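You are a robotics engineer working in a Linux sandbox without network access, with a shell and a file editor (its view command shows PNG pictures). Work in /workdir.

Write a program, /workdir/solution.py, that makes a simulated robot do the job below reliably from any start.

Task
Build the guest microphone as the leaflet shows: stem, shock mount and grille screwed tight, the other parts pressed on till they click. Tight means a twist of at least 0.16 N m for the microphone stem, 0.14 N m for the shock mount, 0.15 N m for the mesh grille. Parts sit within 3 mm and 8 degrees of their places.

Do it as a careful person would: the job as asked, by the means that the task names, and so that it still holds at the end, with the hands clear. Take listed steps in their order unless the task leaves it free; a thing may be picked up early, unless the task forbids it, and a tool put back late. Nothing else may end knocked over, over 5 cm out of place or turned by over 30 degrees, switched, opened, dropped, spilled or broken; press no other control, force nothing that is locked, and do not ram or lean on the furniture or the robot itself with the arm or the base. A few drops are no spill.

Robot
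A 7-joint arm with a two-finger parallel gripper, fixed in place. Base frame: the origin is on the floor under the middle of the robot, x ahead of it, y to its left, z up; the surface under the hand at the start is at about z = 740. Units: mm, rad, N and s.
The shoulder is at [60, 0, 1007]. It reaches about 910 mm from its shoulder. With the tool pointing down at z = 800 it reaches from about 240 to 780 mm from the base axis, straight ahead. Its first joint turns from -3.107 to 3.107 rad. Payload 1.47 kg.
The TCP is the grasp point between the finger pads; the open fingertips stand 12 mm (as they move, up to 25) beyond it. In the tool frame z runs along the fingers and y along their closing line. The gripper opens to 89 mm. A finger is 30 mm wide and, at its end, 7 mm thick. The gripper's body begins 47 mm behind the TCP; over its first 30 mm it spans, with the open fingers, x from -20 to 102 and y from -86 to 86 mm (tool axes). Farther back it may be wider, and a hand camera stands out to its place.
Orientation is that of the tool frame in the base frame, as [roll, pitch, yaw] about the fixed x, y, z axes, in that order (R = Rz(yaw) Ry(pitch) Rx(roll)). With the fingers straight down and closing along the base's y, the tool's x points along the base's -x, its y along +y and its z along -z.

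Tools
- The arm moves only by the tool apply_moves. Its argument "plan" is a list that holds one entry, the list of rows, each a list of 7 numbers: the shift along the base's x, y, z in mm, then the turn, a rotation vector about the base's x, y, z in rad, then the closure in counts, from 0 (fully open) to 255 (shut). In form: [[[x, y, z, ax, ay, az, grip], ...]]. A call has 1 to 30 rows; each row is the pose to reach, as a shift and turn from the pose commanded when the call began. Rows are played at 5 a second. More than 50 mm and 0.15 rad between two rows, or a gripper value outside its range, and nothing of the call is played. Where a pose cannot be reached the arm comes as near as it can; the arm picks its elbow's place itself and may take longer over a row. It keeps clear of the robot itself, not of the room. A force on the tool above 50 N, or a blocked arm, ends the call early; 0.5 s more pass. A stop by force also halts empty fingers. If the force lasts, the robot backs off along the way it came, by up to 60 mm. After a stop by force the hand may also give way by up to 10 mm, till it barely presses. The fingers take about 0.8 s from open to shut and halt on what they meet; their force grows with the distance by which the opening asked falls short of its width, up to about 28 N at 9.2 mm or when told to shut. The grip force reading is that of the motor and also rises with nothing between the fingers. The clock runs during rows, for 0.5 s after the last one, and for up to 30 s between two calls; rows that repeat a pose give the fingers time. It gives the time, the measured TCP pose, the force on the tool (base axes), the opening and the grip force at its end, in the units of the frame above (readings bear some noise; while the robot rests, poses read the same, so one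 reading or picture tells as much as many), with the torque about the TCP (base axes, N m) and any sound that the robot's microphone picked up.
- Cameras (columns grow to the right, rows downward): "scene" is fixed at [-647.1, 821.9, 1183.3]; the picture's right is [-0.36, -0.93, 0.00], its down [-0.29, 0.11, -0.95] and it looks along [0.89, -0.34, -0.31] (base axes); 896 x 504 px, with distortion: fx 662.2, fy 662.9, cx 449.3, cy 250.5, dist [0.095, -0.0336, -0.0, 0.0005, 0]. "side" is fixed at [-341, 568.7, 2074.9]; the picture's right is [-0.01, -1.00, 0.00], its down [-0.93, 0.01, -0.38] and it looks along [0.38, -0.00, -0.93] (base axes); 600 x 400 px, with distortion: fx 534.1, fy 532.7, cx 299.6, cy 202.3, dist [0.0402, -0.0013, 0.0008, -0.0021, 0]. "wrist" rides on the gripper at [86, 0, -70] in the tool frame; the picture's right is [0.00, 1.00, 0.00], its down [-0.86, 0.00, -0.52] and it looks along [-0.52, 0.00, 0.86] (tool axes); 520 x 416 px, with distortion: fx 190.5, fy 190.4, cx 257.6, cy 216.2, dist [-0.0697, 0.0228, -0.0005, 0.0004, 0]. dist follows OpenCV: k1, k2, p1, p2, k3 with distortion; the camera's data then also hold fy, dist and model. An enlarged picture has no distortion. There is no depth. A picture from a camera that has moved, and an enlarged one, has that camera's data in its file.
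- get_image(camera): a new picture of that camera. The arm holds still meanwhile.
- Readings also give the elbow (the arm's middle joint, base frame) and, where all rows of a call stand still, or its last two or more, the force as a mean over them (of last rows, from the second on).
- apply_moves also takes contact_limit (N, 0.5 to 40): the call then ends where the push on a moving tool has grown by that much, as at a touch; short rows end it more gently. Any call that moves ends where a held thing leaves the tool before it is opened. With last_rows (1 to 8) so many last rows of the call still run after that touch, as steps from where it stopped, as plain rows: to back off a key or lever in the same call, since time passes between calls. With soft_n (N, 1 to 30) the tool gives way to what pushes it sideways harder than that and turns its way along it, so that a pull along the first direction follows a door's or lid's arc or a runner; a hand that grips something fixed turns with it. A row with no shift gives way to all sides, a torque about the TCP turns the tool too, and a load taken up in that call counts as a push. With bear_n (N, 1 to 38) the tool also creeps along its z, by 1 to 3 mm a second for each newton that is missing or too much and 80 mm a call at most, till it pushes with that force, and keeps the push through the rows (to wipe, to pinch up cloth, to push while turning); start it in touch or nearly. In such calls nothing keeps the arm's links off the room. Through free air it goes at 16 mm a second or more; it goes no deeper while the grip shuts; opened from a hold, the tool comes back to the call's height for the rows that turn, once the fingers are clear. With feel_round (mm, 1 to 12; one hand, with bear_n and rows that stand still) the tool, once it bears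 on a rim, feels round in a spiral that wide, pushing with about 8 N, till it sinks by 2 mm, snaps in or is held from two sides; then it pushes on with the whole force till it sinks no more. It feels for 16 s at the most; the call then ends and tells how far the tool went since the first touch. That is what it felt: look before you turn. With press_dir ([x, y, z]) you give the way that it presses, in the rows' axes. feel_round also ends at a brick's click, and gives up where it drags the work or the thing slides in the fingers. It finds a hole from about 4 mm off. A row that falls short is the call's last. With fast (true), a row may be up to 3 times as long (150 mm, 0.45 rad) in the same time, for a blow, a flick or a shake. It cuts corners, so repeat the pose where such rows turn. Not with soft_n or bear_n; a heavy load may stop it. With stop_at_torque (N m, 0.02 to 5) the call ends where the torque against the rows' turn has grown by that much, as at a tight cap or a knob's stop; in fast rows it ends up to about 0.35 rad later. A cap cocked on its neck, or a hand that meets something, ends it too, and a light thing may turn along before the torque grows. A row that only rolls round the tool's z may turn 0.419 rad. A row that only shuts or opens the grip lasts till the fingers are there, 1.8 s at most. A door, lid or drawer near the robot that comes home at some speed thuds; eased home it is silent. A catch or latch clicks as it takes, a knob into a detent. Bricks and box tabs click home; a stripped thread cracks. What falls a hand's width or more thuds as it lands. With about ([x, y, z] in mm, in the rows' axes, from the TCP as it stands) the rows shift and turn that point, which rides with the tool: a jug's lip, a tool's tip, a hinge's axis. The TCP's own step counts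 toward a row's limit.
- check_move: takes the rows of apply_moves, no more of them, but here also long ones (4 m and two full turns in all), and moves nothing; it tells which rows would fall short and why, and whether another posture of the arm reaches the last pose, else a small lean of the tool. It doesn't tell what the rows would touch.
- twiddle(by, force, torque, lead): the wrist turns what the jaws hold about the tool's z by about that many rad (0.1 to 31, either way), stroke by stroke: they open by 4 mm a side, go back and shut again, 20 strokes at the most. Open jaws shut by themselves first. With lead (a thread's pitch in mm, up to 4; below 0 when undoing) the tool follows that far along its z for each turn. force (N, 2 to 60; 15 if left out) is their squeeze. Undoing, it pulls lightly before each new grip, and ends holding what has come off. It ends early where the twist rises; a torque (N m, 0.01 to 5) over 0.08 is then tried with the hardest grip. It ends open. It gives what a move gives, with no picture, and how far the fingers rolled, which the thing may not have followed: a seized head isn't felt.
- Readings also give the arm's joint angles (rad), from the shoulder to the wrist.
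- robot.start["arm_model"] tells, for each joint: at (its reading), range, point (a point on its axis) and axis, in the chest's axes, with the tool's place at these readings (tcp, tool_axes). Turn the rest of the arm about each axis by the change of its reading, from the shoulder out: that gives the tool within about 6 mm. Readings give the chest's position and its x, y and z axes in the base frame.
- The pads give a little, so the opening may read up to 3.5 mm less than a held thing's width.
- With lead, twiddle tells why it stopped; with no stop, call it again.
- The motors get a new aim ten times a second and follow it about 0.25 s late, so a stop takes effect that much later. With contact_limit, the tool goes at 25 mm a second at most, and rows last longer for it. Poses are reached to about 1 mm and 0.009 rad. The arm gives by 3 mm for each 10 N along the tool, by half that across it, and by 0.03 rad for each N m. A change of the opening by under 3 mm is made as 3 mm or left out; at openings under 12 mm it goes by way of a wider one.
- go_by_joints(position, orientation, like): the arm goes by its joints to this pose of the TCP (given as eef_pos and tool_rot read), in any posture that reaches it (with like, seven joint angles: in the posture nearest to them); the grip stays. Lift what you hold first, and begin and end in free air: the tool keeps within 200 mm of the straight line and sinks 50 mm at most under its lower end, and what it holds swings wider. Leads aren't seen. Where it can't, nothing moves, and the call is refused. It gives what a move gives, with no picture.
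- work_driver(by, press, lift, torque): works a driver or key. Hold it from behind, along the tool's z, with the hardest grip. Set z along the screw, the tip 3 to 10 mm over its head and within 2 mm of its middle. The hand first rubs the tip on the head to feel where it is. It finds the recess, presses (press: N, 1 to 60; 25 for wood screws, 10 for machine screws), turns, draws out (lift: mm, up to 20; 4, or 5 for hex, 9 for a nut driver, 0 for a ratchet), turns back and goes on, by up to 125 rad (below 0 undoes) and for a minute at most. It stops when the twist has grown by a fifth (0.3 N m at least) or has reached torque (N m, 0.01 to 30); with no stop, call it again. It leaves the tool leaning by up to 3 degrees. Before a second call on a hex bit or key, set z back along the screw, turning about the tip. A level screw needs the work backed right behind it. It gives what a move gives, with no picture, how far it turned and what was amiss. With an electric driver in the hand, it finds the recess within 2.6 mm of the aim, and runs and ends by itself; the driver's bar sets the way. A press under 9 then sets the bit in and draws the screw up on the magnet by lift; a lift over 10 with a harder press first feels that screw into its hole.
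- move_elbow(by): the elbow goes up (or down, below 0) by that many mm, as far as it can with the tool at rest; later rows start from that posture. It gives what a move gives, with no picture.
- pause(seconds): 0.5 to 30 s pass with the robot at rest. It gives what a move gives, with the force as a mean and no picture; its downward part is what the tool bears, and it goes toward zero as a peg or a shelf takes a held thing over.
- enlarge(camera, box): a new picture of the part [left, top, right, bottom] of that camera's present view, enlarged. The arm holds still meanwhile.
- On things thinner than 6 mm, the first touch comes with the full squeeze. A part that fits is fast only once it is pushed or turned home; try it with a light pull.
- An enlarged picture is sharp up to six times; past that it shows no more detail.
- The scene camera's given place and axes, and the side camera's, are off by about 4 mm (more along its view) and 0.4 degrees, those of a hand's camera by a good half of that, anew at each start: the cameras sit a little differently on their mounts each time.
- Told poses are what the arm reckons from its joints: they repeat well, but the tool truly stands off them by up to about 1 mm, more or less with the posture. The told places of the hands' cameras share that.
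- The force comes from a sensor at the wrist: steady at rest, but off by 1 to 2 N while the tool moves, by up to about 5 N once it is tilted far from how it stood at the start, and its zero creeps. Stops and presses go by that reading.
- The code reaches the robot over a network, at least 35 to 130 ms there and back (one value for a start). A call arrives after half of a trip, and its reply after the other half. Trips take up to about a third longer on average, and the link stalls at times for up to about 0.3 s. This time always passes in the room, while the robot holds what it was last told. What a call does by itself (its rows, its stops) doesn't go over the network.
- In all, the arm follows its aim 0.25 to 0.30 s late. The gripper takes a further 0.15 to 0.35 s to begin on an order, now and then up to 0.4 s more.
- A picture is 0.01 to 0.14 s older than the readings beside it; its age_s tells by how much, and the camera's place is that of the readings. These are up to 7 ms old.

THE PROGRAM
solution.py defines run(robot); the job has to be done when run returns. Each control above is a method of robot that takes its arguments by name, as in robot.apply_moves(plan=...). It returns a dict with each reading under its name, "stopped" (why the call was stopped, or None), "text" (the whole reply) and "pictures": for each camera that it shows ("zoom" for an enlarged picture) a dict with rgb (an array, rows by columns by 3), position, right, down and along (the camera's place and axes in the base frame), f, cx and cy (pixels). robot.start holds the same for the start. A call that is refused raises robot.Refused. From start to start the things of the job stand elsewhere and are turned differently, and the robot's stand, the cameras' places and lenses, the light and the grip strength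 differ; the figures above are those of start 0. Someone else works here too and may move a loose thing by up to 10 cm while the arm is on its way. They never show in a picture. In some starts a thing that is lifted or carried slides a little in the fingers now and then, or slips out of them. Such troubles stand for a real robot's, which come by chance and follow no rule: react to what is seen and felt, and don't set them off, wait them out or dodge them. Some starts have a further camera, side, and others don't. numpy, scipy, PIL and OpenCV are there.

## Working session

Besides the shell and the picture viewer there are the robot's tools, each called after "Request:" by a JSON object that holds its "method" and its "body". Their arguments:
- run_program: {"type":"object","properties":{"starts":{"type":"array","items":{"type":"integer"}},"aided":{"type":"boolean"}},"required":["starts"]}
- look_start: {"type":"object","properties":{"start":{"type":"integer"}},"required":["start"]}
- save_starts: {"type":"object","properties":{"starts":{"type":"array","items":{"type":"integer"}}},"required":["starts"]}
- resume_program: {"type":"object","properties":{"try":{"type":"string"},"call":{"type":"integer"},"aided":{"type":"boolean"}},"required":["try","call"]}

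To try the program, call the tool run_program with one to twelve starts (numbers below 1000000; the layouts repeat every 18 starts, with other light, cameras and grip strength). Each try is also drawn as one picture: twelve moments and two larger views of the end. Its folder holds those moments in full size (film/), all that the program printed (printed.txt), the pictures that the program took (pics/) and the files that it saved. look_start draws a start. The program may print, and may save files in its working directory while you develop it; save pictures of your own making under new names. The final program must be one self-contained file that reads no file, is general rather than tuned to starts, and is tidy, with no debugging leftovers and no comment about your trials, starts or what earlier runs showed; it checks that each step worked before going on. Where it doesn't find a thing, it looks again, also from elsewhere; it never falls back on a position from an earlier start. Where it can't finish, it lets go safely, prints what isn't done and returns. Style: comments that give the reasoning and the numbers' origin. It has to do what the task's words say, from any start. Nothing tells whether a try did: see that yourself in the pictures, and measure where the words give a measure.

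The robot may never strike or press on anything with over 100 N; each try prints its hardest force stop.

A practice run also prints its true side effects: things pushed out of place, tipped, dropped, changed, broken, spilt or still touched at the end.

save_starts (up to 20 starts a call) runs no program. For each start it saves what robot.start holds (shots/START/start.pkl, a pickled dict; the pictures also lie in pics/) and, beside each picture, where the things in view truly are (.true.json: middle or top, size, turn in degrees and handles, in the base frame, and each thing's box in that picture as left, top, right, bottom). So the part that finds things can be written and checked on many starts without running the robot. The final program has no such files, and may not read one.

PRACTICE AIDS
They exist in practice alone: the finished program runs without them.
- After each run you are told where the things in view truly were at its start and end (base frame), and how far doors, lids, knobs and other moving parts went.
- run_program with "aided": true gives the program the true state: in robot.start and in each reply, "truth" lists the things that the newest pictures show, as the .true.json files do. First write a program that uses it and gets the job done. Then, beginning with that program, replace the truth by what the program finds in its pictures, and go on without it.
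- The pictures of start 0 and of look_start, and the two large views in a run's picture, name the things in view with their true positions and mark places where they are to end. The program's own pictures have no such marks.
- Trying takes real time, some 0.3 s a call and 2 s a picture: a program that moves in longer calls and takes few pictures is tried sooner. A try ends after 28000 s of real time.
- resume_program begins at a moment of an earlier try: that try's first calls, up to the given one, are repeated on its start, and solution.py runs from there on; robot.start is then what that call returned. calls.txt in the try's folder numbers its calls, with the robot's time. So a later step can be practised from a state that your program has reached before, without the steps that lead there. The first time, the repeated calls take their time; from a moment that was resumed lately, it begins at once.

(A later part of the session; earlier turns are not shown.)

```bash
cd /workdir && cat src/f_job.py
```

```text
# ----------------------------------------------------------------------------------------------
# The job
# ----------------------------------------------------------------------------------------------

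STANDOFF = 70.0  # the hand stops this far back from a grip, to look once more
HOVER = 45.0  # from this far over its entry, a held part does not hide what it goes on
ROLL_LIMIT = 2.7  # strokes stay 0.35 rad short of the last joint's stops
TURNS = 3  # of each thread
# Angles between the fingers and a part's axis, the handiest first. Over 0 the camera is towards
# the part's top; at 65 a lying part is taken with little lean, and stood up with the hand clear.
SLANTS = np.radians([0, -10, -20, -30, 15, 30, 40, 65, 78, 90, -90, 102, -102, 115, 140, 155])


def holds_of(part):
    """Poses that the part may have in the tool frame, each with the width between the pads."""
    for width, waist, spins, reaches in part.grips:
        for slant, reach, higher, spin in product(SLANTS, reaches, (0, 4), spins):
            hold = (pose(UP * (tip_reach(width) - reach)) @ turned(EY, np.pi - slant)
                    @ pose(-UP * (waist + higher)) @ turned(UP, np.pi * spin))
            if part.shape.distance(hold, hand_points(width + 3), 5).min() > 0.5:
                yield hold, width


def alike(part, frame):
    """The poses in which the part looks as it does in this one."""
    if not part.round:
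        return frame[None]
    level = np.cross(UP, axis_of(frame)) @ frame[:3, :3]  # as y lies in a grip from above
    return frame @ turned(UP, np.arctan2(level[1], level[0]) + full_circle(32))


def backed(tools, distances):
    """Each tool pose, drawn back along its fingers by each of the distances."""
    return tools[:, None] @ pose(-np.outer(distances, UP))


def raised(tools, heights):
    return shifted(tools[:, None], np.outer(heights, UP))


def open_hand(width, gap):
    """The hand opened round a width, as far forward as its tips come when they shut on it."""
    opening = width + 2 * gap
    return hand_points(opening) + UP * max(0, tip_reach(width) - tip_reach(opening))


class Builder:
    def __init__(self, robot):
        self.room = Room()
        self.arm = Arm(robot, self.room)
        self.eyes = Eyes(robot, self.arm, self.room)
        self.tries = 0  # to put the part on with the present grip
        self.uses = Counter()  # of each hold, on the present part

    # Planning

    def grip_paths(self, part, hold, width, gap):
        """Ways down to the part for this hold, each ending with the lift."""
        tools = alike(part, part.pose) @ inv(hold)
        paths = np.concatenate([backed(tools, (STANDOFF, 40, 15, 0)), raised(tools, [STANDOFF])], 1)
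        lean = np.pi - tilt_of(tools)
        return self.arm.ranked(paths[lean < 0.9], open_hand(width, gap), gap - 2,
                               merits=-20 * lean[lean < 0.9])

    def seat_paths(self, part, hold, width, spare=2.0):
        """Ways down to the part's place for this hold, each ending with the retreat. Before the
        grip they are planned with room to spare, since the true hold will differ a little."""
        tools = alike(part, self.room.home(part)) @ pose(UP * (part.rest - spare)) @ inv(hold)
        # The way begins 12 mm aside, lest the rings of what is built be taken for the part's own.
        paths = np.concatenate([raised(tools @ pose(EY * 12), [part.entry - part.rest + HOVER]),
                                raised(tools, (20, 0)), backed(tools, (30, STANDOFF))], 1)
        return self.arm.ranked(paths, open_hand(width, 5), 1.0 + spare, ignore=[part])

    def parking_paths(self, part, hold, width):
        """Ways to set the part down on free board: upright if the hold allows that, else lying
        with its top away from the robot, which is how it is best taken up again."""
        room = self.room

        def paths_to(poses, merits):
            tools = poses.reshape(-1, 4, 4) @ inv(hold)
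            paths = np.concatenate([raised(tools, (STANDOFF, 30, 0)), backed(tools, [STANDOFF])], 1)
            return self.arm.ranked(paths, open_hand(width, 5), 6, ignore=[part], merits=merits)

        def paths_to_spots(turns):
            poses = room.settled(part.shape, outward[:, None] @ stances(part.shape, turns))
            return paths_to(poses, np.repeat(merits[best], poses.shape[1]))

        spots = carry(room.board.pose, grid(np.arange(-240, 241, 40), np.arange(-80, 81, 40), [25]))
        air = room.distance(spots, ignore=[part], horizon=80)
        reach = length(spots[:, :2] - self.arm.kinematics.points[0, :2])
        merits = air.clip(0, 80) / 2 - np.abs(reach - 480) / 10
        best = [index for index in np.argsort(-merits) if air[index] > part.shape.radius + 8][:12]
        outward = pose(spots[best], np.outer(np.arctan2(spots[best, 1], spots[best, 0]), UP))
        if part.round:
            upright = paths_to_spots(turned(UP, full_circle(16)))
        else:  # the pop screen stands only in its holder
            upright = paths_to(room.holder.pose, 0)
        lying = turned(UP, np.linspace(-1.5, 1.5, 7)) @ turned(EY, np.pi / 2)
        return upright if len(upright) else paths_to_spots(lying[:, None] @ turned(UP, [0, np.pi]))

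    def approach(self, part):
        """Opens the hand and brings it before the part, with the handiest hold that can put the
        part on, or else with one that can set it down better. A hold that has twice come to
        nothing is passed over. Gives the grip's pose, the hold and its width."""
        arm = self.arm
        holds = [(hold, width) for hold, width in holds_of(part) if self.uses[hold.tobytes()] < 2]
        # The fingers keep 8 mm from its sides, or as little as 3 where its neighbours crowd it.
        aims = [*product([self.seat_paths], (8, 4.5)), *product([self.parking_paths], (8, 4.5, 3))]
        for (onward, gap), (hold, width) in product(aims, holds):
            paths = self.grip_paths(part, hold, width, gap)
            if len(paths) and len(onward(part, hold, width)):
                arm.set_opening(width + 2 * gap)
                path = arm.go_to_first(paths)
                if path is not None:
                    return path[3], hold, width
        raise Setback("the hand can't get at it")

    # Taking and leaving

    def pick(self, part):
        arm, eyes = self.arm, self.eyes
        grip, hold, width = self.approach(part)
        part.pose = grip @ hold
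        if not eyes.check(part, eyes.look_at(part), (0.7, 0.7, 0.2, 0.005, 0.005, 0.01)):
            raise Setback("it is no longer where it was")
        grip = part.pose @ inv(hold)
        arm.slide(grip @ pose(-UP * (STANDOFF - 10)))
        arm.feel(grip @ pose(-UP * 6))
        if length(place_of(arm.tool) - place_of(grip)) > 9:
            eyes.in_doubt = True
            raise Setback("the fingers touched something on the way down")
        arm.feel(grip, pace=2.5)
        arm.set_opening(part.squeeze)
        if not (part.squeeze or width) - 5 < arm.opening < width + 2.5:  # pads give by 3.5 mm
            raise Setback(f"the fingers closed to {arm.opening:.0f} mm instead of on it")
        # The pads have centred it, but along them it is where it was seen.
        off = step_between(hold, inv(arm.tool) @ part.pose) * (1, 0, 1, 0, 1, 0)
        arm.take_hold(part, stepped(hold, off))
        arm.held_width, arm.clicked, self.tries = width, False, 0
        self.uses[hold.tobytes()] += 1
        if not self.lift():
            raise Setback("it did not come up with the fingers")

    def lift(self):
        """Raises the held part by 40 mm, pulling only lightly; tells whether it came. From its
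        place, where it may sit askew, it comes off along its axis."""
        arm, start, part = self.arm, self.arm.tool, self.arm.held
        way = axis_of(part.pose) if self.room.near_home(part) and tilt_of(part.pose) < 0.6 else UP
        if (arm.feel(shifted(start, way * 6), pace=1.5, force=6)
                or arm.feel(shifted(start, way * 40), force=8)):
            return False
        # The opening tells whether a hard part is still there, but not whether the foam is.
        return not part.squeeze or self.eyes.check_hold([self.eyes.look_at(part)])

    def let_go(self):
        """Opens the fingers by 5 mm a side and draws them back along their length."""
        arm = self.arm
        arm.held = None
        arm.set_opening(max(arm.held_width, arm.opening) + 10)
        arm.slide(arm.tool @ pose(-UP * STANDOFF))

    def park(self, part):
        """Sets the held part down on the board."""
        arm = self.arm
        path = arm.go_to_first(self.parking_paths(part, arm.hold, arm.held_width))
        if path is None:
            raise Setback("there is no room to set it down")
        place = path[2] @ arm.hold
        self.eyes.check_hold([self.eyes.look_at(part)])
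        tool = place @ inv(arm.hold)
        arm.slide(shifted(tool, UP * (STANDOFF - 10)))
        if not arm.feel(shifted(tool, UP * 8)):
            arm.feel(shifted(tool, -UP * 6), pace=1.5)
        if not part.round and tilt_of(place) < 0.5 and self.above(tool) > part.entry / 2:
            self.hop(part, tool)  # it has missed the holder's slot
        self.let_go()

    # Putting a part on

    def sight_seat(self, part, whole_foot):
        """Measures, in the same pictures, the held part and what it is to go on. Gives the tool's
        pose in which the part is home."""
        room, eyes = self.room, self.eyes
        ends = np.stack([place_of(room.home(part)) + UP * part.entry, place_of(part.pose)])
        close = eyes.zoom(ends.mean(0), length(ends[1] - ends[0]) / 3 + 32)
        if not eyes.check_hold([close, eyes.look_at(part)]):
            raise Setback("it does not sit in the fingers as it was taken")
        if whole_foot:
            if not eyes.check(room.foot, eyes.look_at(room.foot), 2 * LEVEL_SPREAD, if_hidden=True):
                eyes.in_doubt = True
                raise Setback("the foot is no longer where it was")
            room.place_foot(room.foot.pose)
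        # The nearest edges tell best where the mouth is: from the bottom up, shift the foot to
        # agree with each thing on it.
        for below in map(copy, [room.foot, *(room.built if part.round else [])][-3:]):
            before = place_of(below.pose)
            eyes.check(below, close, (2, 2, 0, 0, 0, 0))
            room.place_foot(shifted(room.foot.pose, place_of(below.pose) - before))
        homes = alike(part, room.home(part))
        home = homes[np.argmin(length(step_between(part.pose, homes)[:, 3:]))]
        return home @ inv(self.arm.hold)

    def above(self, tool):
        """How far the hand is over this pose."""
        return self.arm.tool[2, 3] - tool[2, 3]

    def insert(self, part):
        """Lowers the held part onto its stud or into its socket, as far as it goes by itself."""
        arm = self.arm
        self.tries += 1
        path = arm.go_to_first(self.seat_paths(part, arm.hold, arm.held_width, 0))
        if path is None:
            raise Setback("there is no way to its place")
        for height, whole_foot in ((12, True), (3, False)):
            tool = self.sight_seat(part, whole_foot)
            change = step_between(path[2], tool)
            if length(change[:2]) > 15 or length(change[3:]) > 0.2:  # more than the plan allows for
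                raise Setback("it has shifted in the fingers")
            if arm.feel(shifted(tool, UP * (part.entry + height)), force=6):
                raise Setback("it touched something on the way down")
        arm.slide(shifted(tool, UP * (part.entry + 3)))  # once more, to take up the arm's play
        if part.squeeze:
            # Squeezed, the foam binds on the grille's dome; let go, it slides down by itself.
            with suppress(Slipped):
                arm.feel(shifted(tool, UP * (part.entry - 14)), pace=1.0, force=2.5)
            self.let_go()
            part.pose = shifted(self.room.home(part), UP * part.rest)
        elif not (self.lower(part, tool) or (self.rub if part.round else self.hop)(part, tool)):
            raise Setback("it did not go on")

    def lower(self, part, tool):
        """Lowers the part towards the tool's pose till it touches; tells whether it went in."""
        if not self.arm.feel(shifted(tool, -UP * 4), pace=1.5):
            self.eyes.in_doubt = True
            raise Setback("it met nothing where its place was")
        return self.above(tool) < part.rest + 2.5  # rims lie 4.5 mm or more over the rest

    def rub(self, part, tool):
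        """Searches on from a rim; tells whether the part went in. Mostly it hangs on the mouth's
        chamfer, where a yielding push is enough and a spiral would only drag the foot about."""
        arm, rim = self.arm, self.above(tool)
        for force, manner in ((4, {"soft_n": 1}), (8, {"feel_round": 4})):
            arm.bear(force, 7, **manner)
            height = self.above(tool)
            arm.relax(force)
            if height < part.rest + (4.5 if rim - height > 2.5 else 2.5):
                arm.feel(shifted(arm.tool, UP * (height - self.above(tool))), pace=1.5)
                return True
        return False

    def hop(self, part, tool):
        """Rubbing would swing the pop screen in the fingers, so it hops from spot to spot of a
        spiral. They lie 1 mm apart, for a slot with 0.5 mm to spare on each side."""
        rim = self.above(tool)
        for count in range(1, 16):
            aim = shifted(tool, turned(UP, 2.4 * count)[:3, 0] * 0.55 * np.sqrt(count))
            self.arm.slide(shifted(aim, UP * (rim + 2)))
            if self.lower(part, aim) or rim - self.above(tool) > part.entry / 2:
                return True
        return False

    def is_on(self, part):
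        """Whether the part is on its place, fast or not. Its height is seen to about 3 mm. The
        foam may hang askew on the grille; a touch from above then lets it drop."""
        off = place_of(part.pose) - place_of(self.room.home(part))
        aside, highest, tilt = (6, part.entry, 0.3) if part.squeeze else (4, part.rest + 3.5, 0.14)
        return length(off[:2]) < aside and -5 < off[2] < highest and tilt_of(part.pose) < tilt

    def confirm(self, part):
        seen = self.eyes.check(part, self.eyes.look_at(part), (0.7, 0.7, 1.5, 0.01, 0.01, 0.01))
        if not (seen and self.is_on(part)):
            self.eyes.in_doubt |= not part.squeeze  # the work on it may have shifted the foot
            raise Setback("it is not to be seen on its place")

    def come_over(self, part, opening, tips):
        """Brings the fingers over a part that is on its place, along its axis, and checks that it
        is there. Gives the tool's pose with the fingertips at a height over its underside."""
        arm = self.arm
        place = place_of(part.pose) + UP * (tips + tip_reach(opening))
        tools = pose(place, np.outer(full_circle(16), UP)) @ HAND_DOWN
        arm.set_opening(opening)
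        path = arm.go_to_first(
            arm.ranked(raised(tools, (STANDOFF, 30, 0)), hand_points(opening), 2, ignore=[part]))
        if path is None:
            raise Setback("the hand can't get over it")
        before = place_of(part.pose)
        self.confirm(part)
        return shifted(path[-1], (place_of(part.pose) - before) * (1, 1, 0))

    # Making it fast

    def free_roll(self, part, width):
        """The widest range of the last joint through which the hand can roll where it is."""
        arm = self.arm
        angles = np.linspace(-ROLL_LIMIT, ROLL_LIMIT, 37)
        tools = arm.tool @ turned(UP, angles - arm.joints[6])
        joints = np.tile(arm.joints, (len(angles), 1))
        free = arm.gaps(tools, joints, hand_points(width + 10), [part])[0].min(1) > 2
        here = np.argmin(np.abs(angles - arm.joints[6]))
        run = angles[free & (np.cumsum(~free) == np.cumsum(~free)[here])]
        if len(run) < 6:
            raise Setback("there is no room to turn it")
        return run[0], run[-1]

    def roll(self, angle, pace, lead=0.0, **options):
        """Rolls the hand clockwise, following a thread down; tells whether a stop ended that."""
        count = int(np.ceil(abs(angle) / pace))
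        angles = np.arange(1, count + 1) / count * angle
        return self.arm.play(np.outer(angles, [0, 0, -lead / (2 * np.pi), 0, 0, -1]), **options)

    def screw(self, part):
        """Turns the part home, stroke by stroke, and on till the twist is well over the mark."""
        arm, width, tips = self.arm, part.grips[0].width, part.grips[0].waist - 12
        if arm.held and tilt_of(arm.hold) > np.pi - 0.1:
            arm.held = None
        else:
            if arm.held:
                self.let_go()
            if arm.feel(self.come_over(part, width + 12, tips + 1)):
                raise Setback("the fingers touched something on the way down")
        first, last = self.free_roll(part, width)
        axis, arm.held_width = place_of(arm.tool) * (1, 1, 0), width
        turned_by, creep, twists = 0.0, 0, [0.0]
        while turned_by < 2 * np.pi * (TURNS + 2):
            arm.set_opening(width + 10)
            while arm.joints[6] > first + 0.15:
                self.roll(max(first - arm.joints[6], -2.9), 0.4)
            left = max(0, TURNS - turned_by / (2 * np.pi)) * part.lead
            height = self.room.home(part)[2, 3] + left + tips + tip_reach(width)
            arm.slide(pose(axis + UP * height, UP * (heading_of(arm.tool) + np.pi)) @ HAND_DOWN)
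            unloaded = arm.reply["moment"][2]
            arm.set_opening(0)
            if abs(arm.opening - width) > 4:
                raise Setback("it is not between the fingers")
            while arm.joints[6] < last - 0.1:
                start, heading = arm.joints[6], heading_of(arm.tool)
                if creep:  # the twist rises over a third of a radian, up to a hard stop
                    self.roll(0.035, 1, part.lead)
                    creep -= 1
                elif self.roll(min(last - start, 2.9), 0.4 if turned_by < 13 else 0.1, part.lead,
                               stop_at_torque=0.08):
                    creep = 8
                turned_by += wrapped(heading - heading_of(arm.tool))
                twists.append(arm.reply["moment"][2] - unloaded)
                if twists[-1] > 0.07:
                    creep = 4
                # Readings scatter by about 0.02 N m, hence two of them and a third to spare.
                if min(twists[-2:]) > 1.35 * part.twist or twists[-1] > 2.5 * part.twist:
                    self.let_go()
                    return
        raise Setback("it turns without getting tight")

    def bear_down(self, travel):
        """Presses ever harder, up to the most that a push fit needs, till the part clicks or the
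        hand has sunk by the travel."""
        arm, top = self.arm, self.arm.tool[2, 3]
        for force in (6, 11, 16, 21, 26, 31):
            arm.bear(force, 7, soft_n=1)
            if arm.clicked or top - arm.tool[2, 3] > travel:
                break
        arm.relax(force)

    def press(self, part):
        """Presses the part home: in the grip or, if it slides in that, with the fingertips."""
        arm = self.arm
        if arm.held:
            arm.held = None
            self.bear_down(part.rest + 1)
            self.let_go()
        if not arm.clicked:
            tool = self.come_over(part, part.pin, part.crown)
            depth = part.pose[2, 3] - self.room.home(part)[2, 3]
            if not arm.feel(shifted(tool, UP * 6)):
                arm.feel(shifted(tool, -UP * (depth + 5)), pace=1.5)
            self.bear_down(depth + 8)
            arm.slide(shifted(arm.tool, UP * STANDOFF))
        if not arm.clicked:
            raise Setback("it did not click")

    # The whole

    def advance(self, part):
        """Takes the part as far as it can be taken in one go; tells whether it is home."""
        arm = self.arm
        if self.eyes.in_doubt:
            self.eyes.survey()
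        if not arm.held:
            self.eyes.locate(part)
            if not self.is_on(part):
                self.pick(part)
        if arm.held:
            if self.tries >= 2 or not len(self.seat_paths(part, arm.hold, arm.held_width, 0)):
                self.park(part)
                return False
            self.insert(part)
        if part.twist:
            self.screw(part)
        else:
            self.press(part)
        part.pose = self.room.home(part)
        self.confirm(part)
        return True

    def back_off(self):
        """Gets clear after a setback: with the part, unless that is gone or caught."""
        arm = self.arm
        with suppress(Setback):
            if arm.held and self.lift():
                return
            arm.held = None
            arm.set_opening(arm.opening + 12)
            arm.feel(arm.tool @ pose(-UP * 45), force=10)

    def retire(self):
        """Sets down what is still held, and takes the hand clear."""
        for _ in range(3):
            with suppress(Setback):
                if self.arm.held:
                    self.park(self.arm.held)
                self.arm.feel(shifted(self.arm.tool, UP * 40), force=10)
                return

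    def install(self, part):
        self.arm.clicked = False
        self.uses.clear()
        for attempt in range(12):
            self.eyes.in_doubt |= attempt % 4 == 3 and not self.arm.held
            try:
                if self.advance(part):
                    self.room.built.append(part)
                    self.room.place_foot(self.room.foot.pose)
                    return
            except Setback as setback:
                print(f"{part.name}: {setback}")
                self.back_off()
        raise Setback(f"the {part.name} could not be put on")


def run(robot):
    builder = Builder(robot)
    try:
        for part in builder.room.parts:
            builder.install(part)
    except Setback as setback:
        print(f"Stopped: {setback}.")
    builder.retire()
    missing = [part.name for part in builder.room.parts if part not in builder.room.built]
    print(f"Not done: {', '.join(missing)}." if missing else "The microphone is built.")
```

```bash
cd /workdir && cat src/0_head.py src/d_vision.py
```

```text
"""Builds the guest microphone on its foot, in the order of the leaflet.

Stem and shock mount are screwed on, body and capsule pressed on, the grille is screwed over
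them, and last the foam cover and the pop screen are pressed on.

All things are found with the hand's camera, by fitting models of their shapes and colours to its
pictures. Each part is looked at closely, taken with a hold that also reaches its place, measured
in the fingers against what it goes on, and lowered by touch. A screwed part is done when the wrist
feels its twist, a pressed one when its click is heard, and either only once it is seen on its
place. After a setback the part is looked for anew and tried again.

Units are mm, rad, N and N m, in the robot's base frame.
"""



# ----------------------------------------------------------------------------------------------
# Seeing
# ----------------------------------------------------------------------------------------------

# Colours as measured on the things: log of red over green, of blue over green and of brightness,
# each less that of the board in the same light; then the spread of each.
PALETTE = np.array([
    [0.01, 0.00, -0.10, 0.045, 0.03, 0.35],  # BOARD
    [0.47, -0.08, 0.20, 0.035, 0.035, 0.30],  # WOOD
    [0.33, 0.10, 0.15, 0.08, 0.06, 0.35],  # STEEL
    [0.34, 0.14, -0.65, 0.09, 0.05, 0.22],  # BLACK
    [0.33, 0.12, -0.20, 0.06, 0.05, 0.18],  # GREY
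    [0.37, 0.09, 0.55, 0.04, 0.05, 0.22],  # WHITE
    [0.06, 0.38, -0.10, 0.07, 0.07, 0.30],  # BLUE
    [0.38, -0.38, -0.10, 0.12, 0.14, 0.40],  # GOLD
    [0.76, -0.38, 0.00, 0.07, 0.12, 0.25],  # ORANGE
    [0.78, -0.25, -0.65, 0.08, 0.12, 0.20],  # CAVITY
], np.float32)


def camera_pose(picture):
    frame = pose(picture["position"])
    frame[:3, :3] = np.transpose([picture[axis] for axis in ("right", "down", "along")])
    return frame


class View:
    """An enlarged (so undistorted) picture, and the camera's pose."""

    def __init__(self, picture, tint=None):
        # Logarithms make contrasts the same in light and shade; the 20 keeps black's grain down.
        self.logs = cv2.GaussianBlur(np.log(picture["rgb"].astype(np.float32) + 20), (0, 0), 0.9)
        self.focal, self.middle = picture["f"], np.array([picture["cx"], picture["cy"]])
        self.frame = camera_pose(picture)
        self.tint = tint  # the board's colour in this camera

    @cached_property
    def tones(self):
        red, green, blue = np.moveaxis(self.logs, 2, 0)
        return np.dstack([red - green, blue - green, (red + green + blue) / 3])

    @property
    def green(self):
        """The board in a wide picture, whatever the colour cast. Wood fills much of that; the
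        board's red lies 0.47 under the wood's, and that of grey things only 0.15."""
        red, blue = self.tones[..., 0], self.tones[..., 1]
        return (red < np.nanpercentile(red, 80) - 0.31) & (blue < np.nanmedian(blue) + 0.2)

    @cached_property
    def likeness(self):
        """For each pixel and colour, how much more it is like that than like the ground."""
        tones = self.tones - self.tint
        fits = np.dstack([np.exp(-0.5 * (((tones - row[:3]) / row[3:]) ** 2).sum(2))
                          for row in PALETTE])
        rivals = fits[..., [BOARD, WOOD]].sum(2, keepdims=True) * (np.arange(len(PALETTE)) > WOOD)
        return fits / (fits + rivals + 0.04)

    @property
    def eye(self):
        return place_of(self.frame)

    def local(self, points):
        return (points - self.eye) @ self.frame[:3, :3]

    def pixels(self, points):
        local = self.local(points)
        return self.middle + self.focal * local[..., :2] / np.maximum(local[..., 2:], 1)

    def sample(self, image, pixels):
        """An image's values at a 2-D array of pixels; NaN where they fall outside."""
        return cv2.remap(image, pixels.astype(np.float32), None, cv2.INTER_LINEAR,
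                         borderMode=cv2.BORDER_CONSTANT, borderValue=[np.nan] * 4)


def hidden(points, eye, things):
    """Which of the points lie behind these things, as seen from the eye."""
    strides = np.r_[1.5, 3, 5, np.arange(8, 40, 4), np.arange(40, 300, 7)]
    rays = points[:, None] + unit(eye - points)[:, None] * strides[:, None]
    covered = np.zeros(len(points), bool)
    for thing in things:
        covered |= thing.shape.distance(thing.pose, rays, 0).min(1) < -0.5
    return covered


def visible_edges(thing, view, others):
    """Indices of the edge samples that should show in this view."""
    shape = thing.shape
    towards = unit(carry(inv(thing.pose), view.eye[None]) - shape.edges)
    faces = ((shape.before * towards).sum(1) > 0) * 1 + ((shape.after * towards).sum(1) > 0)
    chosen = np.flatnonzero((faces == 1) | (faces == 2) & shape.marked)
    # Edges that run towards the eye crowd together in the picture: thin them out to match.
    crosswise = np.cumsum(length(np.cross(shape.tangents, towards))[chosen])
    chosen = chosen[np.diff(np.floor(crosswise), prepend=0) > 0]
    return chosen[~hidden(carry(thing.pose, shape.edges[chosen]), view.eye, [thing, *others])]


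def edge_misses(view, points, tangents, reach):
    """Looks for the picture's edge within reach (mm) across each of these edge samples.

    Gives for those in the picture: the points, how far off the edge lies (mm), how clear it is
    (0 to 1), and the direction in which the point would have to go.
    """
    pixels = view.pixels(points)
    along = unit(view.pixels(points + 0.1 * tangents) - pixels)
    across = along[:, ::-1] * [1, -1]
    local = view.local(points)
    per_mm = view.focal / local[:, 2]
    offsets = np.linspace(-1, 1, 25) * np.maximum(reach * per_mm, 2.5)[:, None]
    line = pixels[:, None] + across[:, None] * offsets[..., None]
    along = along * np.maximum(0.6 * per_mm, 1)[:, None]  # a mean over 3 mm evens the mesh out
    slope = sum(side * view.sample(view.logs, line + (side * across + aside * along)[:, None])
                for side in (-1, 1) for aside in range(-2, 3)) / 5
    inside = np.isfinite(slope).all(axis=(1, 2))
    strength = np.nan_to_num(length(slope))
    # Steps of 0.15 (in logs, over 2 px) are well above the board's lines and the wood's grain.
    clear = strength[:, 1:-1] ** 2 / (strength[:, 1:-1] ** 2 + 0.15 ** 2)
    peaks = (strength[:, 1:-1] >= strength[:, :-2]) & (strength[:, 1:-1] > strength[:, 2:])
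    nearness = np.exp(-0.7 * np.linspace(-1, 1, 25)[1:-1] ** 2)
    rows, best = np.arange(len(points)), np.argmax(clear * peaks * nearness, axis=1)
    a, b, c = (strength[rows, best + k] for k in range(3))
    between = np.clip(0.5 * (c - a) / np.maximum(2 * b - a - c, 1e-6), -0.5, 0.5)
    miss = (offsets[rows, best + 1] + between * (offsets[:, 1] - offsets[:, 0])) / per_mm
    way = np.c_[across, -(across * local[:, :2]).sum(1) / local[:, 2]] @ view.frame[:3, :3].T
    return points[inside], miss[inside], (clear * peaks)[rows, best][inside], way[inside]


Fit = namedtuple("Fit", "support count correction")


def fit_edges(thing, views, spread, others=(), reaches=(5, 4, 3, 2, 1.3, 1.3), camera_spread=0):
    """Moves the thing's pose till its edges lie on those of the pictures.

    The spread tells how far it may be off (shift in mm, turn in rad; 0 holds it). With a camera
    spread (mm), the camera's place on the hand is fitted too and the views are corrected. Gives
    the share of the edge samples that were found in place (none if too few are in view to tell),
    their count, and the correction of the camera.
    """
    spreads = np.r_[spread, [camera_spread] * 3]
    moved, correction, support = np.zeros(9), np.eye(4), 0.0
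    for reach in reaches:
        rows, misses, clears = [], [], []
        for view in views:
            chosen = visible_edges(thing, view, others)
            if not len(chosen):
                continue
            points, miss, clear, way = edge_misses(
                view, carry(thing.pose, thing.shape.edges[chosen]),
                thing.shape.tangents[chosen] @ thing.pose[:3, :3].T, reach)
            turning = np.cross(points - thing.centre, way)
            rows.append(np.c_[way, turning, -way @ view.frame[:3, :3]] * spreads)
            misses.append(miss)
            clears.append(clear)
        if sum(map(len, misses)) < 12:
            return Fit(0.0, 0, correction)
        rows, misses, clears = map(np.concatenate, (rows, misses, clears))
        step = np.zeros(9)
        for _ in range(4):  # reweighted least squares, so that stray edges count for little
            weights = clears / (1 + ((misses - rows @ step) / (0.3 * reach)) ** 2)
            normal = rows.T @ (rows * weights[:, None]) + np.eye(9)
            step = np.linalg.solve(normal, rows.T @ (weights * misses) - moved)
        support = np.mean(clears * np.exp(-((misses - rows @ step) / 0.8) ** 2))
        moved, step, centre = moved + step, step * spreads, thing.centre
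        thing.pose = pose(centre + step[:3], step[3:6]) @ pose(-centre) @ thing.pose
        correction = correction @ pose(step[6:])
        for view in views:
            view.frame = view.frame @ pose(step[6:])
    return Fit(support, len(misses), correction)


def hulls_of(things):
    return [carry(thing.pose, hull) for thing in things for hull in thing.shape.hulls]


def blanked(view, image, hulls):
    """A copy of an image of the view, with NaN where the solids round these point sets show."""
    mask = np.zeros(image.shape[:2], np.uint8)
    for points in hulls:
        points = points[view.local(points)[:, 2] > 10]
        if len(points) > 2:
            cv2.fillConvexPoly(mask, cv2.convexHull(view.pixels(points).astype(np.int32)), 1)
    image = image.astype(np.float32)
    image[cv2.dilate(mask, np.ones((5, 5), np.uint8)) > 0] = np.nan
    return image


def from_above(views, images, height):
    """The images as maps of a level plane; NaN where one does not show it."""
    return np.array([view.sample(image, view.pixels(MAP + UP * height))
                     for view, image in zip(views, images)])


def known_mean(values, weights=1.0, axis=0, slack=1e-6):
    """A weighted mean that passes over NaN; slack pulls it to zero where little is known."""
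    weights = weights * np.isfinite(values)
    return (np.nan_to_num(values) * weights).sum(axis) / (weights.sum(axis) + slack)


def green_patch(views):
    """Pose and size of the rectangle round the largest green patch on the table, or None."""
    maps = from_above(views, [view.green.astype(np.float32) for view in views], BOARD_Z)
    mask = (np.nan_to_num(maps).max(0) > 0.5).astype(np.uint8)
    mask = cv2.morphologyEx(mask, cv2.MORPH_OPEN, np.ones((3, 3), np.uint8))
    count, labels, stats, _ = cv2.connectedComponentsWithStats(mask)
    if count < 2 or stats[1:, cv2.CC_STAT_AREA].max() * CELL ** 2 < 0.1 * BOARD_SIZE.prod():
        return None
    cells = MAP[labels == 1 + np.argmax(stats[1:, cv2.CC_STAT_AREA])]
    middle, size, degrees = cv2.minAreaRect(cells[:, :2].astype(np.float32))
    frame = pose((*middle, TABLE_Z), UP * np.radians(degrees + 90 * (size[0] < size[1])))
    if frame[:2, 1] @ middle < 0:  # its y shall point away from the robot
        frame = frame @ turned(UP, np.pi)
    return frame, np.sort(size)[::-1]


def colour_scores(shape, poses, view, likeness):
    """How well each pose has the thing's colours inside its outline, and not just outside.

    Gives the scores (1 at best) and the share of the thing that the view shows.
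    """
    def look_up(points, colours):
        column, row = np.moveaxis(view.pixels(carry(poses, points)).round().astype(int), -1, 0)
        inside = (row >= 0) & (row < len(likeness)) & (column >= 0) & (column < likeness.shape[1])
        return np.where(inside, likeness[row * inside, column * inside, colours], np.nan)

    towards = unit(carry(inv(poses), view.eye[None])[:, 0] - shape.centre)
    facing = (towards @ shape.normals.T).clip(0)
    within = look_up(shape.spots, shape.colours)
    first = unit(np.cross(towards, (0.8, 0.6, 0.1)))
    outward = (np.cos(full_circle(20))[:, None] * first[:, None]
               + np.sin(full_circle(20))[:, None] * np.cross(towards, first)[:, None])
    halo = shape.extremes[np.argmax(outward @ shape.extremes.T, axis=2)]
    halo = halo + outward * (2.5 + shape.radius / 25)
    sides = np.roll(halo, -1, axis=1) - halo
    around = np.concatenate([look_up(halo + sides * t, -1) for t in (0.1, 0.3, 0.5, 0.7, 0.9)], 1)
    scores = (known_mean(within, facing, axis=1)
              - known_mean(around, np.tile(length(sides), 5), axis=1))
    return scores, known_mean(np.isfinite(within), facing, axis=1)


class Search:
    """Looks for one thing in a set of views, leaving out where some other things show.

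    Patches of its colours give places; there each stance is scored by colour, the best are shaken
    into better poses, and their edges decide.
    """

    def __init__(self, thing, views, room, left_out=()):
        self.thing, self.shape, self.views, self.room = thing, thing.shape, views, room
        self.images = []
        for view in views:  # with a last layer for any of its colours
            any_colour = view.likeness[..., np.unique(self.shape.colours)].max(2)
            image = np.dstack([view.likeness, any_colour])
            self.images.append(blanked(view, image, hulls_of(left_out)))

    def colour(self, poses):
        scores, shares = np.swapaxes([colour_scores(self.shape, poses, view, image)
                                      for view, image in zip(self.views, self.images)], 0, 1)
        return known_mean(scores, shares ** 2, slack=0.1)

    def places(self, allowed):
        """The likeliest of the map's allowed cells: patches of its colours and about its size."""
        height = BOARD_Z + min(self.shape.centre[2], 18)
        layers = [image[..., -1].copy() for image in self.images]
        plan, size = known_mean(from_above(self.views, layers, height)), self.thing.blob / CELL
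        blobs = (cv2.GaussianBlur(plan, (0, 0), 0.6 * size)
                 - cv2.GaussianBlur(plan, (0, 0), 1.5 * size))
        peaks = allowed & (blobs > 0.04) & (blobs == cv2.dilate(blobs, np.ones((7, 7), np.uint8)))
        return MAP[peaks][np.argsort(-blobs[peaks])[:5]]

    def guesses(self, places, offsets):
        """Rough poses at these places: the best standing, lying and upside-down ones."""
        kinds = np.round(tilt_of(self.thing.stances) / (np.pi / 2))
        found = []
        for place in places:
            poses = pose(place + offsets, UP * heading_of(self.room.board.pose))[:, None]
            poses = self.room.settled(self.shape, poses @ self.thing.stances)
            scores = self.colour(poses.reshape(-1, 4, 4)).reshape(poses.shape[:2])
            order = np.argsort(-scores.max(0))
            for kind in np.unique(kinds):
                found += [(scores[:, k].max(), poses[scores[:, k].argmax(), k])
                          for k in order[kinds[order] == kind][:2]]
        found.sort(key=lambda entry: -entry[0])
        return [self.shaken(guess) for score, guess in found[:7] if score > 0.5 * found[0][0]]

    def shaken(self, guess):
        """Moves a pose to the mean of the best of many near ones, in narrowing rounds."""
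        random = np.random.default_rng(0)

        def moved(steps):
            centre = carry(guess, self.shape.centre[None])[0]
            poses = pose(centre + steps[..., :3], steps[..., 3:]) @ pose(-centre) @ guess
            return self.room.settled(self.shape, poses)

        for width in (1, 0.6, 0.3):
            steps = random.normal(size=(100, 6)) * self.thing.shake * width
            guess = moved(steps[np.argsort(-self.colour(moved(steps)))[:12]].mean(0))
        return guess

    def look_alikes(self, guess):
        """One stretch of a part can pass for another, either way round. Gives for each way the
        best of the poses slid along its axis."""
        slid = guess @ pose(np.outer(np.arange(-28, 29, 4), UP))
        for poses in (slid, slid @ pose(2 * self.shape.centre) @ turned(EY, np.pi)):
            poses = self.room.settled(self.shape, poses)
            yield self.shaken(poses[np.argmax(self.colour(poses))])

    def best(self, guesses):
        """The merit (colour score plus share of edges found) and the pose of the best guess."""
        others, results = self.room.known(but=[self.thing]), [(0.0, None)]
        for guess in guesses:
            trial = Thing(self.thing.name, self.shape, pose=guess)
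            support = fit_edges(trial, self.views, self.thing.shake, others).support
            doubt = 0.1 * (tilt_of(trial.pose) > 2.4)  # parts are seldom left on their heads
            merit = self.colour(trial.pose[None])[0] + support - doubt
            results.append((merit, trial.pose))
        return max(results, key=lambda result: result[0])
```

```bash
cd /workdir && cat src/b_things.py
```

```text
# ----------------------------------------------------------------------------------------------
# Shapes: one description serves to see a thing and to keep clear of it
# ----------------------------------------------------------------------------------------------

BOARD, WOOD, STEEL, BLACK, GREY, WHITE, BLUE, GOLD, ORANGE, CAVITY = range(10)


class Loft:
    """A rectangular core (none, for a round thing), swept up z with a changing radius round it.

    The profile lists (radius, height, colour of the surface that ends there), from the middle of
    the underside to the middle of the top. A hole is drawn as a dark disc over its mouth.
    """

    def __init__(self, profile, core=(0, 0), at=(0, 0, 0), turn=(0, 0, 0)):
        self.frame, self.core = pose(at, turn), np.array(core, float)
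        self.corners = np.array([(0, profile[0][1])] + [corner[:2] for corner in profile], float)
        self.colours = [corner[2] for corner in profile]
        self.inner, self.outward = self._ring()
        along = unit(np.diff(self.corners, axis=0))
        self.normals = [self.outward * rise - UP * spread for spread, rise in along]

    def moved(self, shift):
        other = copy(self)
        other.frame = shifted(self.frame, shift)
        return other

    def _ring(self):
        """Points round the core, and the outward direction at each."""
        inner, angles = [], []
        signs = np.array([[1, 1], [-1, 1], [-1, -1], [1, -1], [1, 1]])
        for quarter, (here, onward) in enumerate(zip(signs * self.core, signs[1:] * self.core)):
            side = np.linspace(here, onward, int(length(onward - here) / 2) + 1)[1:]
            inner += [here] * 17 + list(side)
            angles += list(quarter + np.arange(17) / 16) + [quarter + 1] * len(side)
        angles, flat = np.array(angles) * np.pi / 2, np.zeros(len(angles))
        return np.c_[inner, flat], np.c_[np.cos(angles), np.sin(angles), flat]

    def _rim(self, index):
        radius, height = self.corners[index]
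        return self.inner * (radius > 0) + self.outward * radius + UP * height

    def _rows(self, band, spacing):
        low, high = self._rim(band), self._rim(band + 1)
        return [low + (high - low) * t for t in midpoints(length(high - low).max(), spacing)]

    @staticmethod
    def _thinned(row, spacing):
        along = np.append(0, np.cumsum(length(np.diff(row, axis=0))))
        return np.searchsorted(along, midpoints(along[-1], spacing) * along[-1])

    def _placed(self, points, directions, *numbers):
        columns = [carry(self.frame, points)] + [d @ self.frame[:3, :3].T for d in directions]
        return np.column_stack(columns + [np.broadcast_to(n, len(points)) for n in numbers])

    def spots(self, spacing):
        """Surface samples as rows of point, normal, colour and area."""
        for band, colour in enumerate(self.colours):
            rows = self._rows(band, spacing)
            width = length(self._rim(band + 1) - self._rim(band)).mean() / len(rows)
            for row in rows:
                keep = self._thinned(row, spacing)
                area = width * length(np.diff(row, axis=0)).sum() / len(keep)
                yield self._placed(row[keep], [self.normals[band][keep]], colour, area)

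    def edges(self, spacing):
        """Edge samples as rows of point, tangent, the two faces' normals, and whether the edge
        shows as a line when it is not on the outline."""
        for index in range(1, len(self.colours)):
            rim, below, above = self._rim(index), self.normals[index - 1], self.normals[index]
            keep = self._thinned(rim, min(spacing, 0.35 * (self.corners[index, 0] + self.core[0])))
            marked = self.colours[index - 1] != self.colours[index] or below[0] @ above[0] < 0.3
            tangents = np.cross(UP, self.outward[keep])
            yield self._placed(rim[keep], [tangents, below[keep], above[keep]], marked)
        for band, normals in enumerate(self.normals):
            if self.corners[band + 1, 1] - self.corners[band, 1] > 2.5:  # a wall can be an outline
                bends = length(np.roll(normals, -1, axis=0) - normals) > 1e-6
                tangents = unit(self._rim(band + 1) - self._rim(band))[bends]
                faces = [normals[bends], np.roll(normals, -1, axis=0)[bends]]
                for row in self._rows(band, spacing):
                    yield self._placed(row[bends], [tangents, *faces], False)

    def distance(self, points):
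        """Distance from the solid, below zero inside it."""
        local = carry(inv(self.frame), points)
        beyond = np.abs(local[:, :2]) - self.core
        radial = length(np.maximum(beyond, 0)) + np.minimum(beyond.max(1), 0)
        least = np.full(len(points), np.inf)
        for (r0, z0), (r1, z1) in zip(self.corners, self.corners[1:]):
            if z1 > z0:
                height = np.clip(local[:, 2], z0, z1)
                aside = radial - np.interp(height, (z0, z1), (r0, r1))
                over = local[:, 2] - height
                least = np.minimum(least, np.where(over, np.hypot(aside.clip(0), over), aside))
        return least


def block(size, colour, top=None, **placing):
    """A box that stands on its origin."""
    profile = [(0.2, 0, colour), (0.2, size[2], colour), (0, size[2], top or colour)]
    return Loft(profile, core=np.array(size[:2]) / 2 - 0.2, **placing)


def farthest_out(points):
    """The points that stand out in some direction; they span the outline from any side."""
    directions = np.random.default_rng(0).normal(size=(400, 3))
    return np.unique(points[np.argmax(directions @ points.T, axis=1)], axis=0)


class Shape:
    def __init__(self, *lofts, spacing=2.5):
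        self.lofts = lofts
        spots = np.concatenate([row for loft in lofts for row in loft.spots(spacing)])
        outside = spots[:, :3] + 0.3 * spots[:, 3:6]  # leave out what another piece covers
        spots = spots[np.min([loft.distance(outside) for loft in lofts], axis=0) > 0]
        # 300 spots, drawn by area, are enough to score a pose by its colours.
        draw = np.random.default_rng(0).choice(len(spots), 300, p=spots[:, 7] / spots[:, 7].sum())
        self.spots, self.normals = spots[draw, :3], spots[draw, 3:6]
        self.colours = spots[draw, 6].astype(int)
        edges = [np.concatenate(list(loft.edges(spacing))) for loft in lofts]
        self.hulls = [farthest_out(rows[:, :3]) for rows in edges]
        edges = np.concatenate(edges)
        self.edges, self.tangents, self.before, self.after = np.split(edges[:, :12], 4, axis=1)
        self.marked = edges[:, 12] > 0
        self.centre = (self.edges.min(0) + self.edges.max(0)) / 2
        self.radius = length(self.edges - self.centre).max()
        self.extremes = farthest_out(self.edges)

    def distance(self, frame, points, horizon):
        """Distance of points from the shape; beyond the horizon, from the ball round it."""
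        local = carry(inv(frame), points.reshape(-1, 3))
        least = length(local - self.centre) - self.radius
        near = least < horizon
        least[near] = np.min([loft.distance(local[near]) for loft in self.lofts], axis=0)
        return least.reshape(points.shape[:-1])


# ----------------------------------------------------------------------------------------------
# The things. Sizes in mm are measured from close pictures.
# ----------------------------------------------------------------------------------------------

TABLE_Z = 740.0
BOARD_Z = 746.0
BOARD_SIZE = np.array([580.0, 260.0])
STUD_AT = np.array([28.0, 0.0, 0.0])  # on the foot
SOCKET_AT = np.array([-48.0, 0.0, 0.0])

BOARD_SHAPE = Shape(block((*BOARD_SIZE, BOARD_Z - TABLE_Z), BOARD), spacing=8)
HOLDER_SHAPE = Shape(block((32, 40, 16), GREY))
LEAFLET_SHAPE = Shape(block((420, 306, 1), WHITE, at=(0, 76.5, 132.5), turn=EX * np.pi / 3),
                      spacing=8)
FOOT_SHAPE = Shape(
    Loft([(24, 0, BLACK), (26, 4, BLACK), (26, 15, BLACK), (25, 18, BLACK), (0, 18, GREY)],
         core=(54, 26)),
    block((18, 26, 16), BLACK, top=WHITE, at=SOCKET_AT + UP * 18),
    block((4.7, 12.8, 0.05), WHITE, top=BLACK, at=SOCKET_AT + UP * 34),
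    Loft([(3.75, 18, STEEL), (3.75, 28, STEEL), (3, 29, STEEL), (0, 29, WHITE)], at=STUD_AT))
STEM_SHAPE = Shape(Loft([
    (15, 0, STEEL), (15, 19.5, STEEL), (8, 19.5, STEEL), (8, 56, STEEL), (11, 56, STEEL),
    (11, 60, STEEL), (3.75, 60, STEEL), (3.75, 70, STEEL), (0, 70, STEEL)]))
MOUNT_SHAPE = Shape(Loft([
    (15, 0, BLACK), (15, 14, BLACK), (29, 14, BLACK), (29, 43, BLACK), (28, 44, BLACK),
    (23, 44, GREY), (0, 44, BLACK)]))
BODY_SHAPE = Shape(Loft([
    (19, 0, BLUE), (21, 2, BLUE), (21, 34, BLUE), (21, 36, STEEL), (21, 71, BLUE), (21, 80, STEEL),
    (17.5, 80, BLUE), (17.5, 87, STEEL), (3.5, 87, STEEL), (3.5, 95, GOLD), (0, 95, GOLD)]))
CAPSULE_SHAPE = Shape(Loft([
    (4, 0, BLACK), (11, 0, GOLD), (11.5, 0.5, GOLD), (11.5, 21, GOLD), (10.5, 22, GOLD),
    (9, 22, GOLD), (0, 22, WHITE)]), spacing=1.8)
GRILLE_SHAPE = Shape(Loft([
    (18, 0, BLACK), (21, 0, STEEL), (21, 8, STEEL), (21.5, 39, GREY), (19.5, 45, STEEL),
    (0, 46, WHITE)]))
FOAM_SHAPE = Shape(Loft([
    (22, 0, CAVITY), (26.7, 0, ORANGE), (28.7, 2, ORANGE), (28.7, 45, ORANGE), (28, 50, ORANGE),
    (25.7, 54.5, ORANGE), (19, 57.3, ORANGE), (0, 58, ORANGE)]))
SCREEN_SHAPE = Shape(
    block((4, 12, 16), STEEL),
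    block((12.5, 16, 26.5), BLACK, at=UP * 16),
    Loft([(2.75, 42.5, STEEL), (2.75, 142, STEEL), (0, 142, STEEL)]),
    Loft([(35, -4, GREY), (39, -4, BLACK), (40, -3, BLACK), (40, 3, BLACK), (39, 4, BLACK),
          (35, 4, BLACK), (0, 4, GREY)], at=UP * 182, turn=EY * np.pi / 2))


def stances(shape, *turns):
    """The shape turned in these ways, with its middle at the origin."""
    return np.concatenate([np.reshape(turn, (-1, 4, 4)) for turn in turns]) @ pose(-shape.centre)


@dataclass(eq=False)
class Thing:
    name: str
    shape: Shape
    stances: np.ndarray = None  # the ways in which it may be found resting, in the board's axes
    blob: float = 0.0  # radius of the patch of its colours that it makes from above
    shake: tuple = (4, 4, 3, 0.12, 0.12, 0.12)  # how far off (mm, rad) a guess at its pose may be
    pose: np.ndarray = None  # None while its place is not known

    @property
    def centre(self):
        return carry(self.pose, self.shape.centre[None])[0]


# A way to take a part: the width between the pads, the height on its axis at which they take it,
# the turns about that axis (in half turns; at 0 they close along its y), and how far the
# fingertips may reach past that point.
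Grip = namedtuple("Grip", "width waist spins reaches", defaults=((0,), (12, 8.5, 5, 2.5)))


@dataclass(eq=False)
class Part(Thing):
    seat: np.ndarray = None  # where the middle of its underside belongs, on the foot
    entry: float = 0.0  # how far over that it first meets what it goes on
    rest: float = 0.0  # how far over it the part comes to rest, till it is screwed or pressed
    grips: tuple = ()  # the first is the usual one, the others are for when it lies awkwardly
    round: bool = True
    twist: float = 0.0  # that makes it tight (N m); none for a part that clicks
    lead: float = 0.0  # of its thread
    crown: float = 0.0  # the height of the face on which fingertips can press it
    pin: float = 0.0  # the room that they leave between them there
    squeeze: float = 0.0  # the opening that holds it; shut for all but the soft foam


def round_part(name, shape, blob, seat, **facts):
    """A part that may stand, lean over an edge of the board, stand on its head or lie."""
    quarters, sixteenths = turned(UP, full_circle(4)), turned(UP, full_circle(16))
    turns = (np.eye(4), quarters @ turned(EY, 0.25), turned(EY, np.pi),
             sixteenths @ turned(EY, np.pi / 2))
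    return Part(name, shape, stances(shape, *turns), blob, seat=STUD_AT + UP * seat, **facts)


def make_parts():
    """The parts in the leaflet's order. Pads reach 12 mm past the waist, which leaves the
    fingertips 4 mm or more short of what the part goes on."""
    return [
        round_part("microphone stem", STEM_SHAPE, 18, seat=18, entry=11, rest=4.5,
                   grips=(Grip(30, 16), Grip(16, 38)), twist=0.16, lead=1.25),
        round_part("shock mount", MOUNT_SHAPE, 29, seat=78, entry=10, rest=4.5,
                   grips=(Grip(58, 24),), twist=0.14, lead=1.25),
        round_part("microphone body", BODY_SHAPE, 28, seat=96, entry=26, rest=2,
                   grips=(Grip(42, 58), Grip(42, 40), Grip(42, 20)), crown=87, pin=16),
        round_part("microphone capsule", CAPSULE_SHAPE, 12, seat=183, entry=8, rest=3,
                   grips=(Grip(23, 16),), crown=22),
        round_part("mesh grille", GRILLE_SHAPE, 21, seat=176, entry=29, rest=3.5,
                   grips=(Grip(43, 26),), twist=0.15, lead=1.0),
        round_part("foam cover", FOAM_SHAPE, 29, seat=178.5, entry=43.5, rest=2,
                   grips=(Grip(58, 42),), crown=58, squeeze=50),
        # It is taken by the faces of its disc or, if it has fallen flat, by the sides of its plug.
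        Part("pop screen", SCREEN_SHAPE, stances(SCREEN_SHAPE, turned(UP, full_circle(24)[:12])),
             18, (4, 4, 0.5, 0.01, 0.01, 0.15), seat=SOCKET_AT + UP * 18.5, entry=15.5, rest=3,
             grips=(Grip(8, 206, (0.5, -0.5)), Grip(17, 31, (0, 1), (4, 1, -2))), round=False,
             crown=222),
    ]


CELL = 4.0  # of the maps from above, which cover all that the arm can reach
MAP_CORNER = np.array([-900.0, -900.0])
MAP = np.pad(grid(*[np.arange(480) * CELL] * 2) + MAP_CORNER, [(0, 0), (0, 1)]).reshape(480, 480, 3)
CLUTTER_Z = TABLE_Z + 110  # unknown things count as this high; a heap of cloth is about 90


class Room:
    """Where things are believed to be."""

    def __init__(self):
        self.board = Thing("work board", BOARD_SHAPE)
        self.foot = Thing("microphone foot", FOOT_SHAPE)
        self.leaflet = Thing("leaflet", LEAFLET_SHAPE,
                             stances(LEAFLET_SHAPE, turned(UP, np.linspace(-0.6, 0.6, 11))), 0,
                             (15, 15, 0, 0, 0, 0.08))
        self.holder = Thing("pop screen's holder", HOLDER_SHAPE)
        # Lying flat, it is placed by the patch that its plug makes, and turned to suit the disc.
        flat = turned(UP, full_circle(72)) @ turned(EY, np.pi / 2) @ pose(-UP * 26)
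        self.fallen_screen = Thing("pop screen", SCREEN_SHAPE, flat, 11,
                                   (2, 2, 2, 0.02, 0.02, 0.02))
        self.parts = make_parts()
        self.built = []  # the parts that are home
        self.clutter = np.full(MAP.shape[:2], 1000.0)  # distance from anything unknown

    def known(self, but=()):
        things = [self.foot, self.leaflet, self.holder, *self.parts]
        return [thing for thing in things if thing.pose is not None and thing not in but]

    def home(self, part):
        return self.foot.pose @ pose(part.seat)

    def near_home(self, part):
        known = part.pose is not None and self.foot.pose is not None
        return known and length((part.centre - place_of(self.home(part)))[:2]) < 30

    def place_foot(self, frame):
        self.foot.pose = frame
        for part in self.built:
            part.pose = None if frame is None else self.home(part)

    def assembly(self):
        """The foot with all that is built on it, as one thing to look for."""
        shape = Shape(*FOOT_SHAPE.lofts,
                      *[loft.moved(part.seat) for part in self.built for loft in part.shape.lofts])
        return Thing(self.foot.name, shape, stances(shape, turned(UP, full_circle(24))), 55,
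                     (10, 10, 0, 0, 0, 0.15))

    def on_board(self, points):
        """Points in the board's frame: x along it, y away from the robot."""
        return carry(inv(self.board.pose), points.reshape(-1, 3)).reshape(points.shape)

    def beyond_board(self, points):
        """How far points lie outside the board's edge; below zero over the board."""
        return (np.abs(self.on_board(points)[..., :2]) - BOARD_SIZE / 2).max(-1)

    def height(self, points):
        """Of points over the table or the board."""
        return points[..., 2] - np.where(self.beyond_board(points) < 0, BOARD_Z, TABLE_Z)

    def settled(self, shape, poses):
        """The poses, raised or lowered till the shape rests on the table or the board."""
        return shifted(poses, -self.height(carry(poses, shape.extremes)).min(-1)[..., None] * UP)

    def distance(self, points, ignore=(), horizon=30):
        """Distance of points from the nearest thing that stands on the table or the board."""
        cells = ((points[..., :2] - MAP_CORNER) / CELL).round().astype(int).clip(0, len(MAP) - 1)
        least = np.hypot(self.clutter[cells[..., 0], cells[..., 1]],
                         (points[..., 2] - CLUTTER_Z).clip(0))
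        for thing in self.known(ignore):
            least = np.minimum(least, thing.shape.distance(thing.pose, points, horizon))
        return least
```

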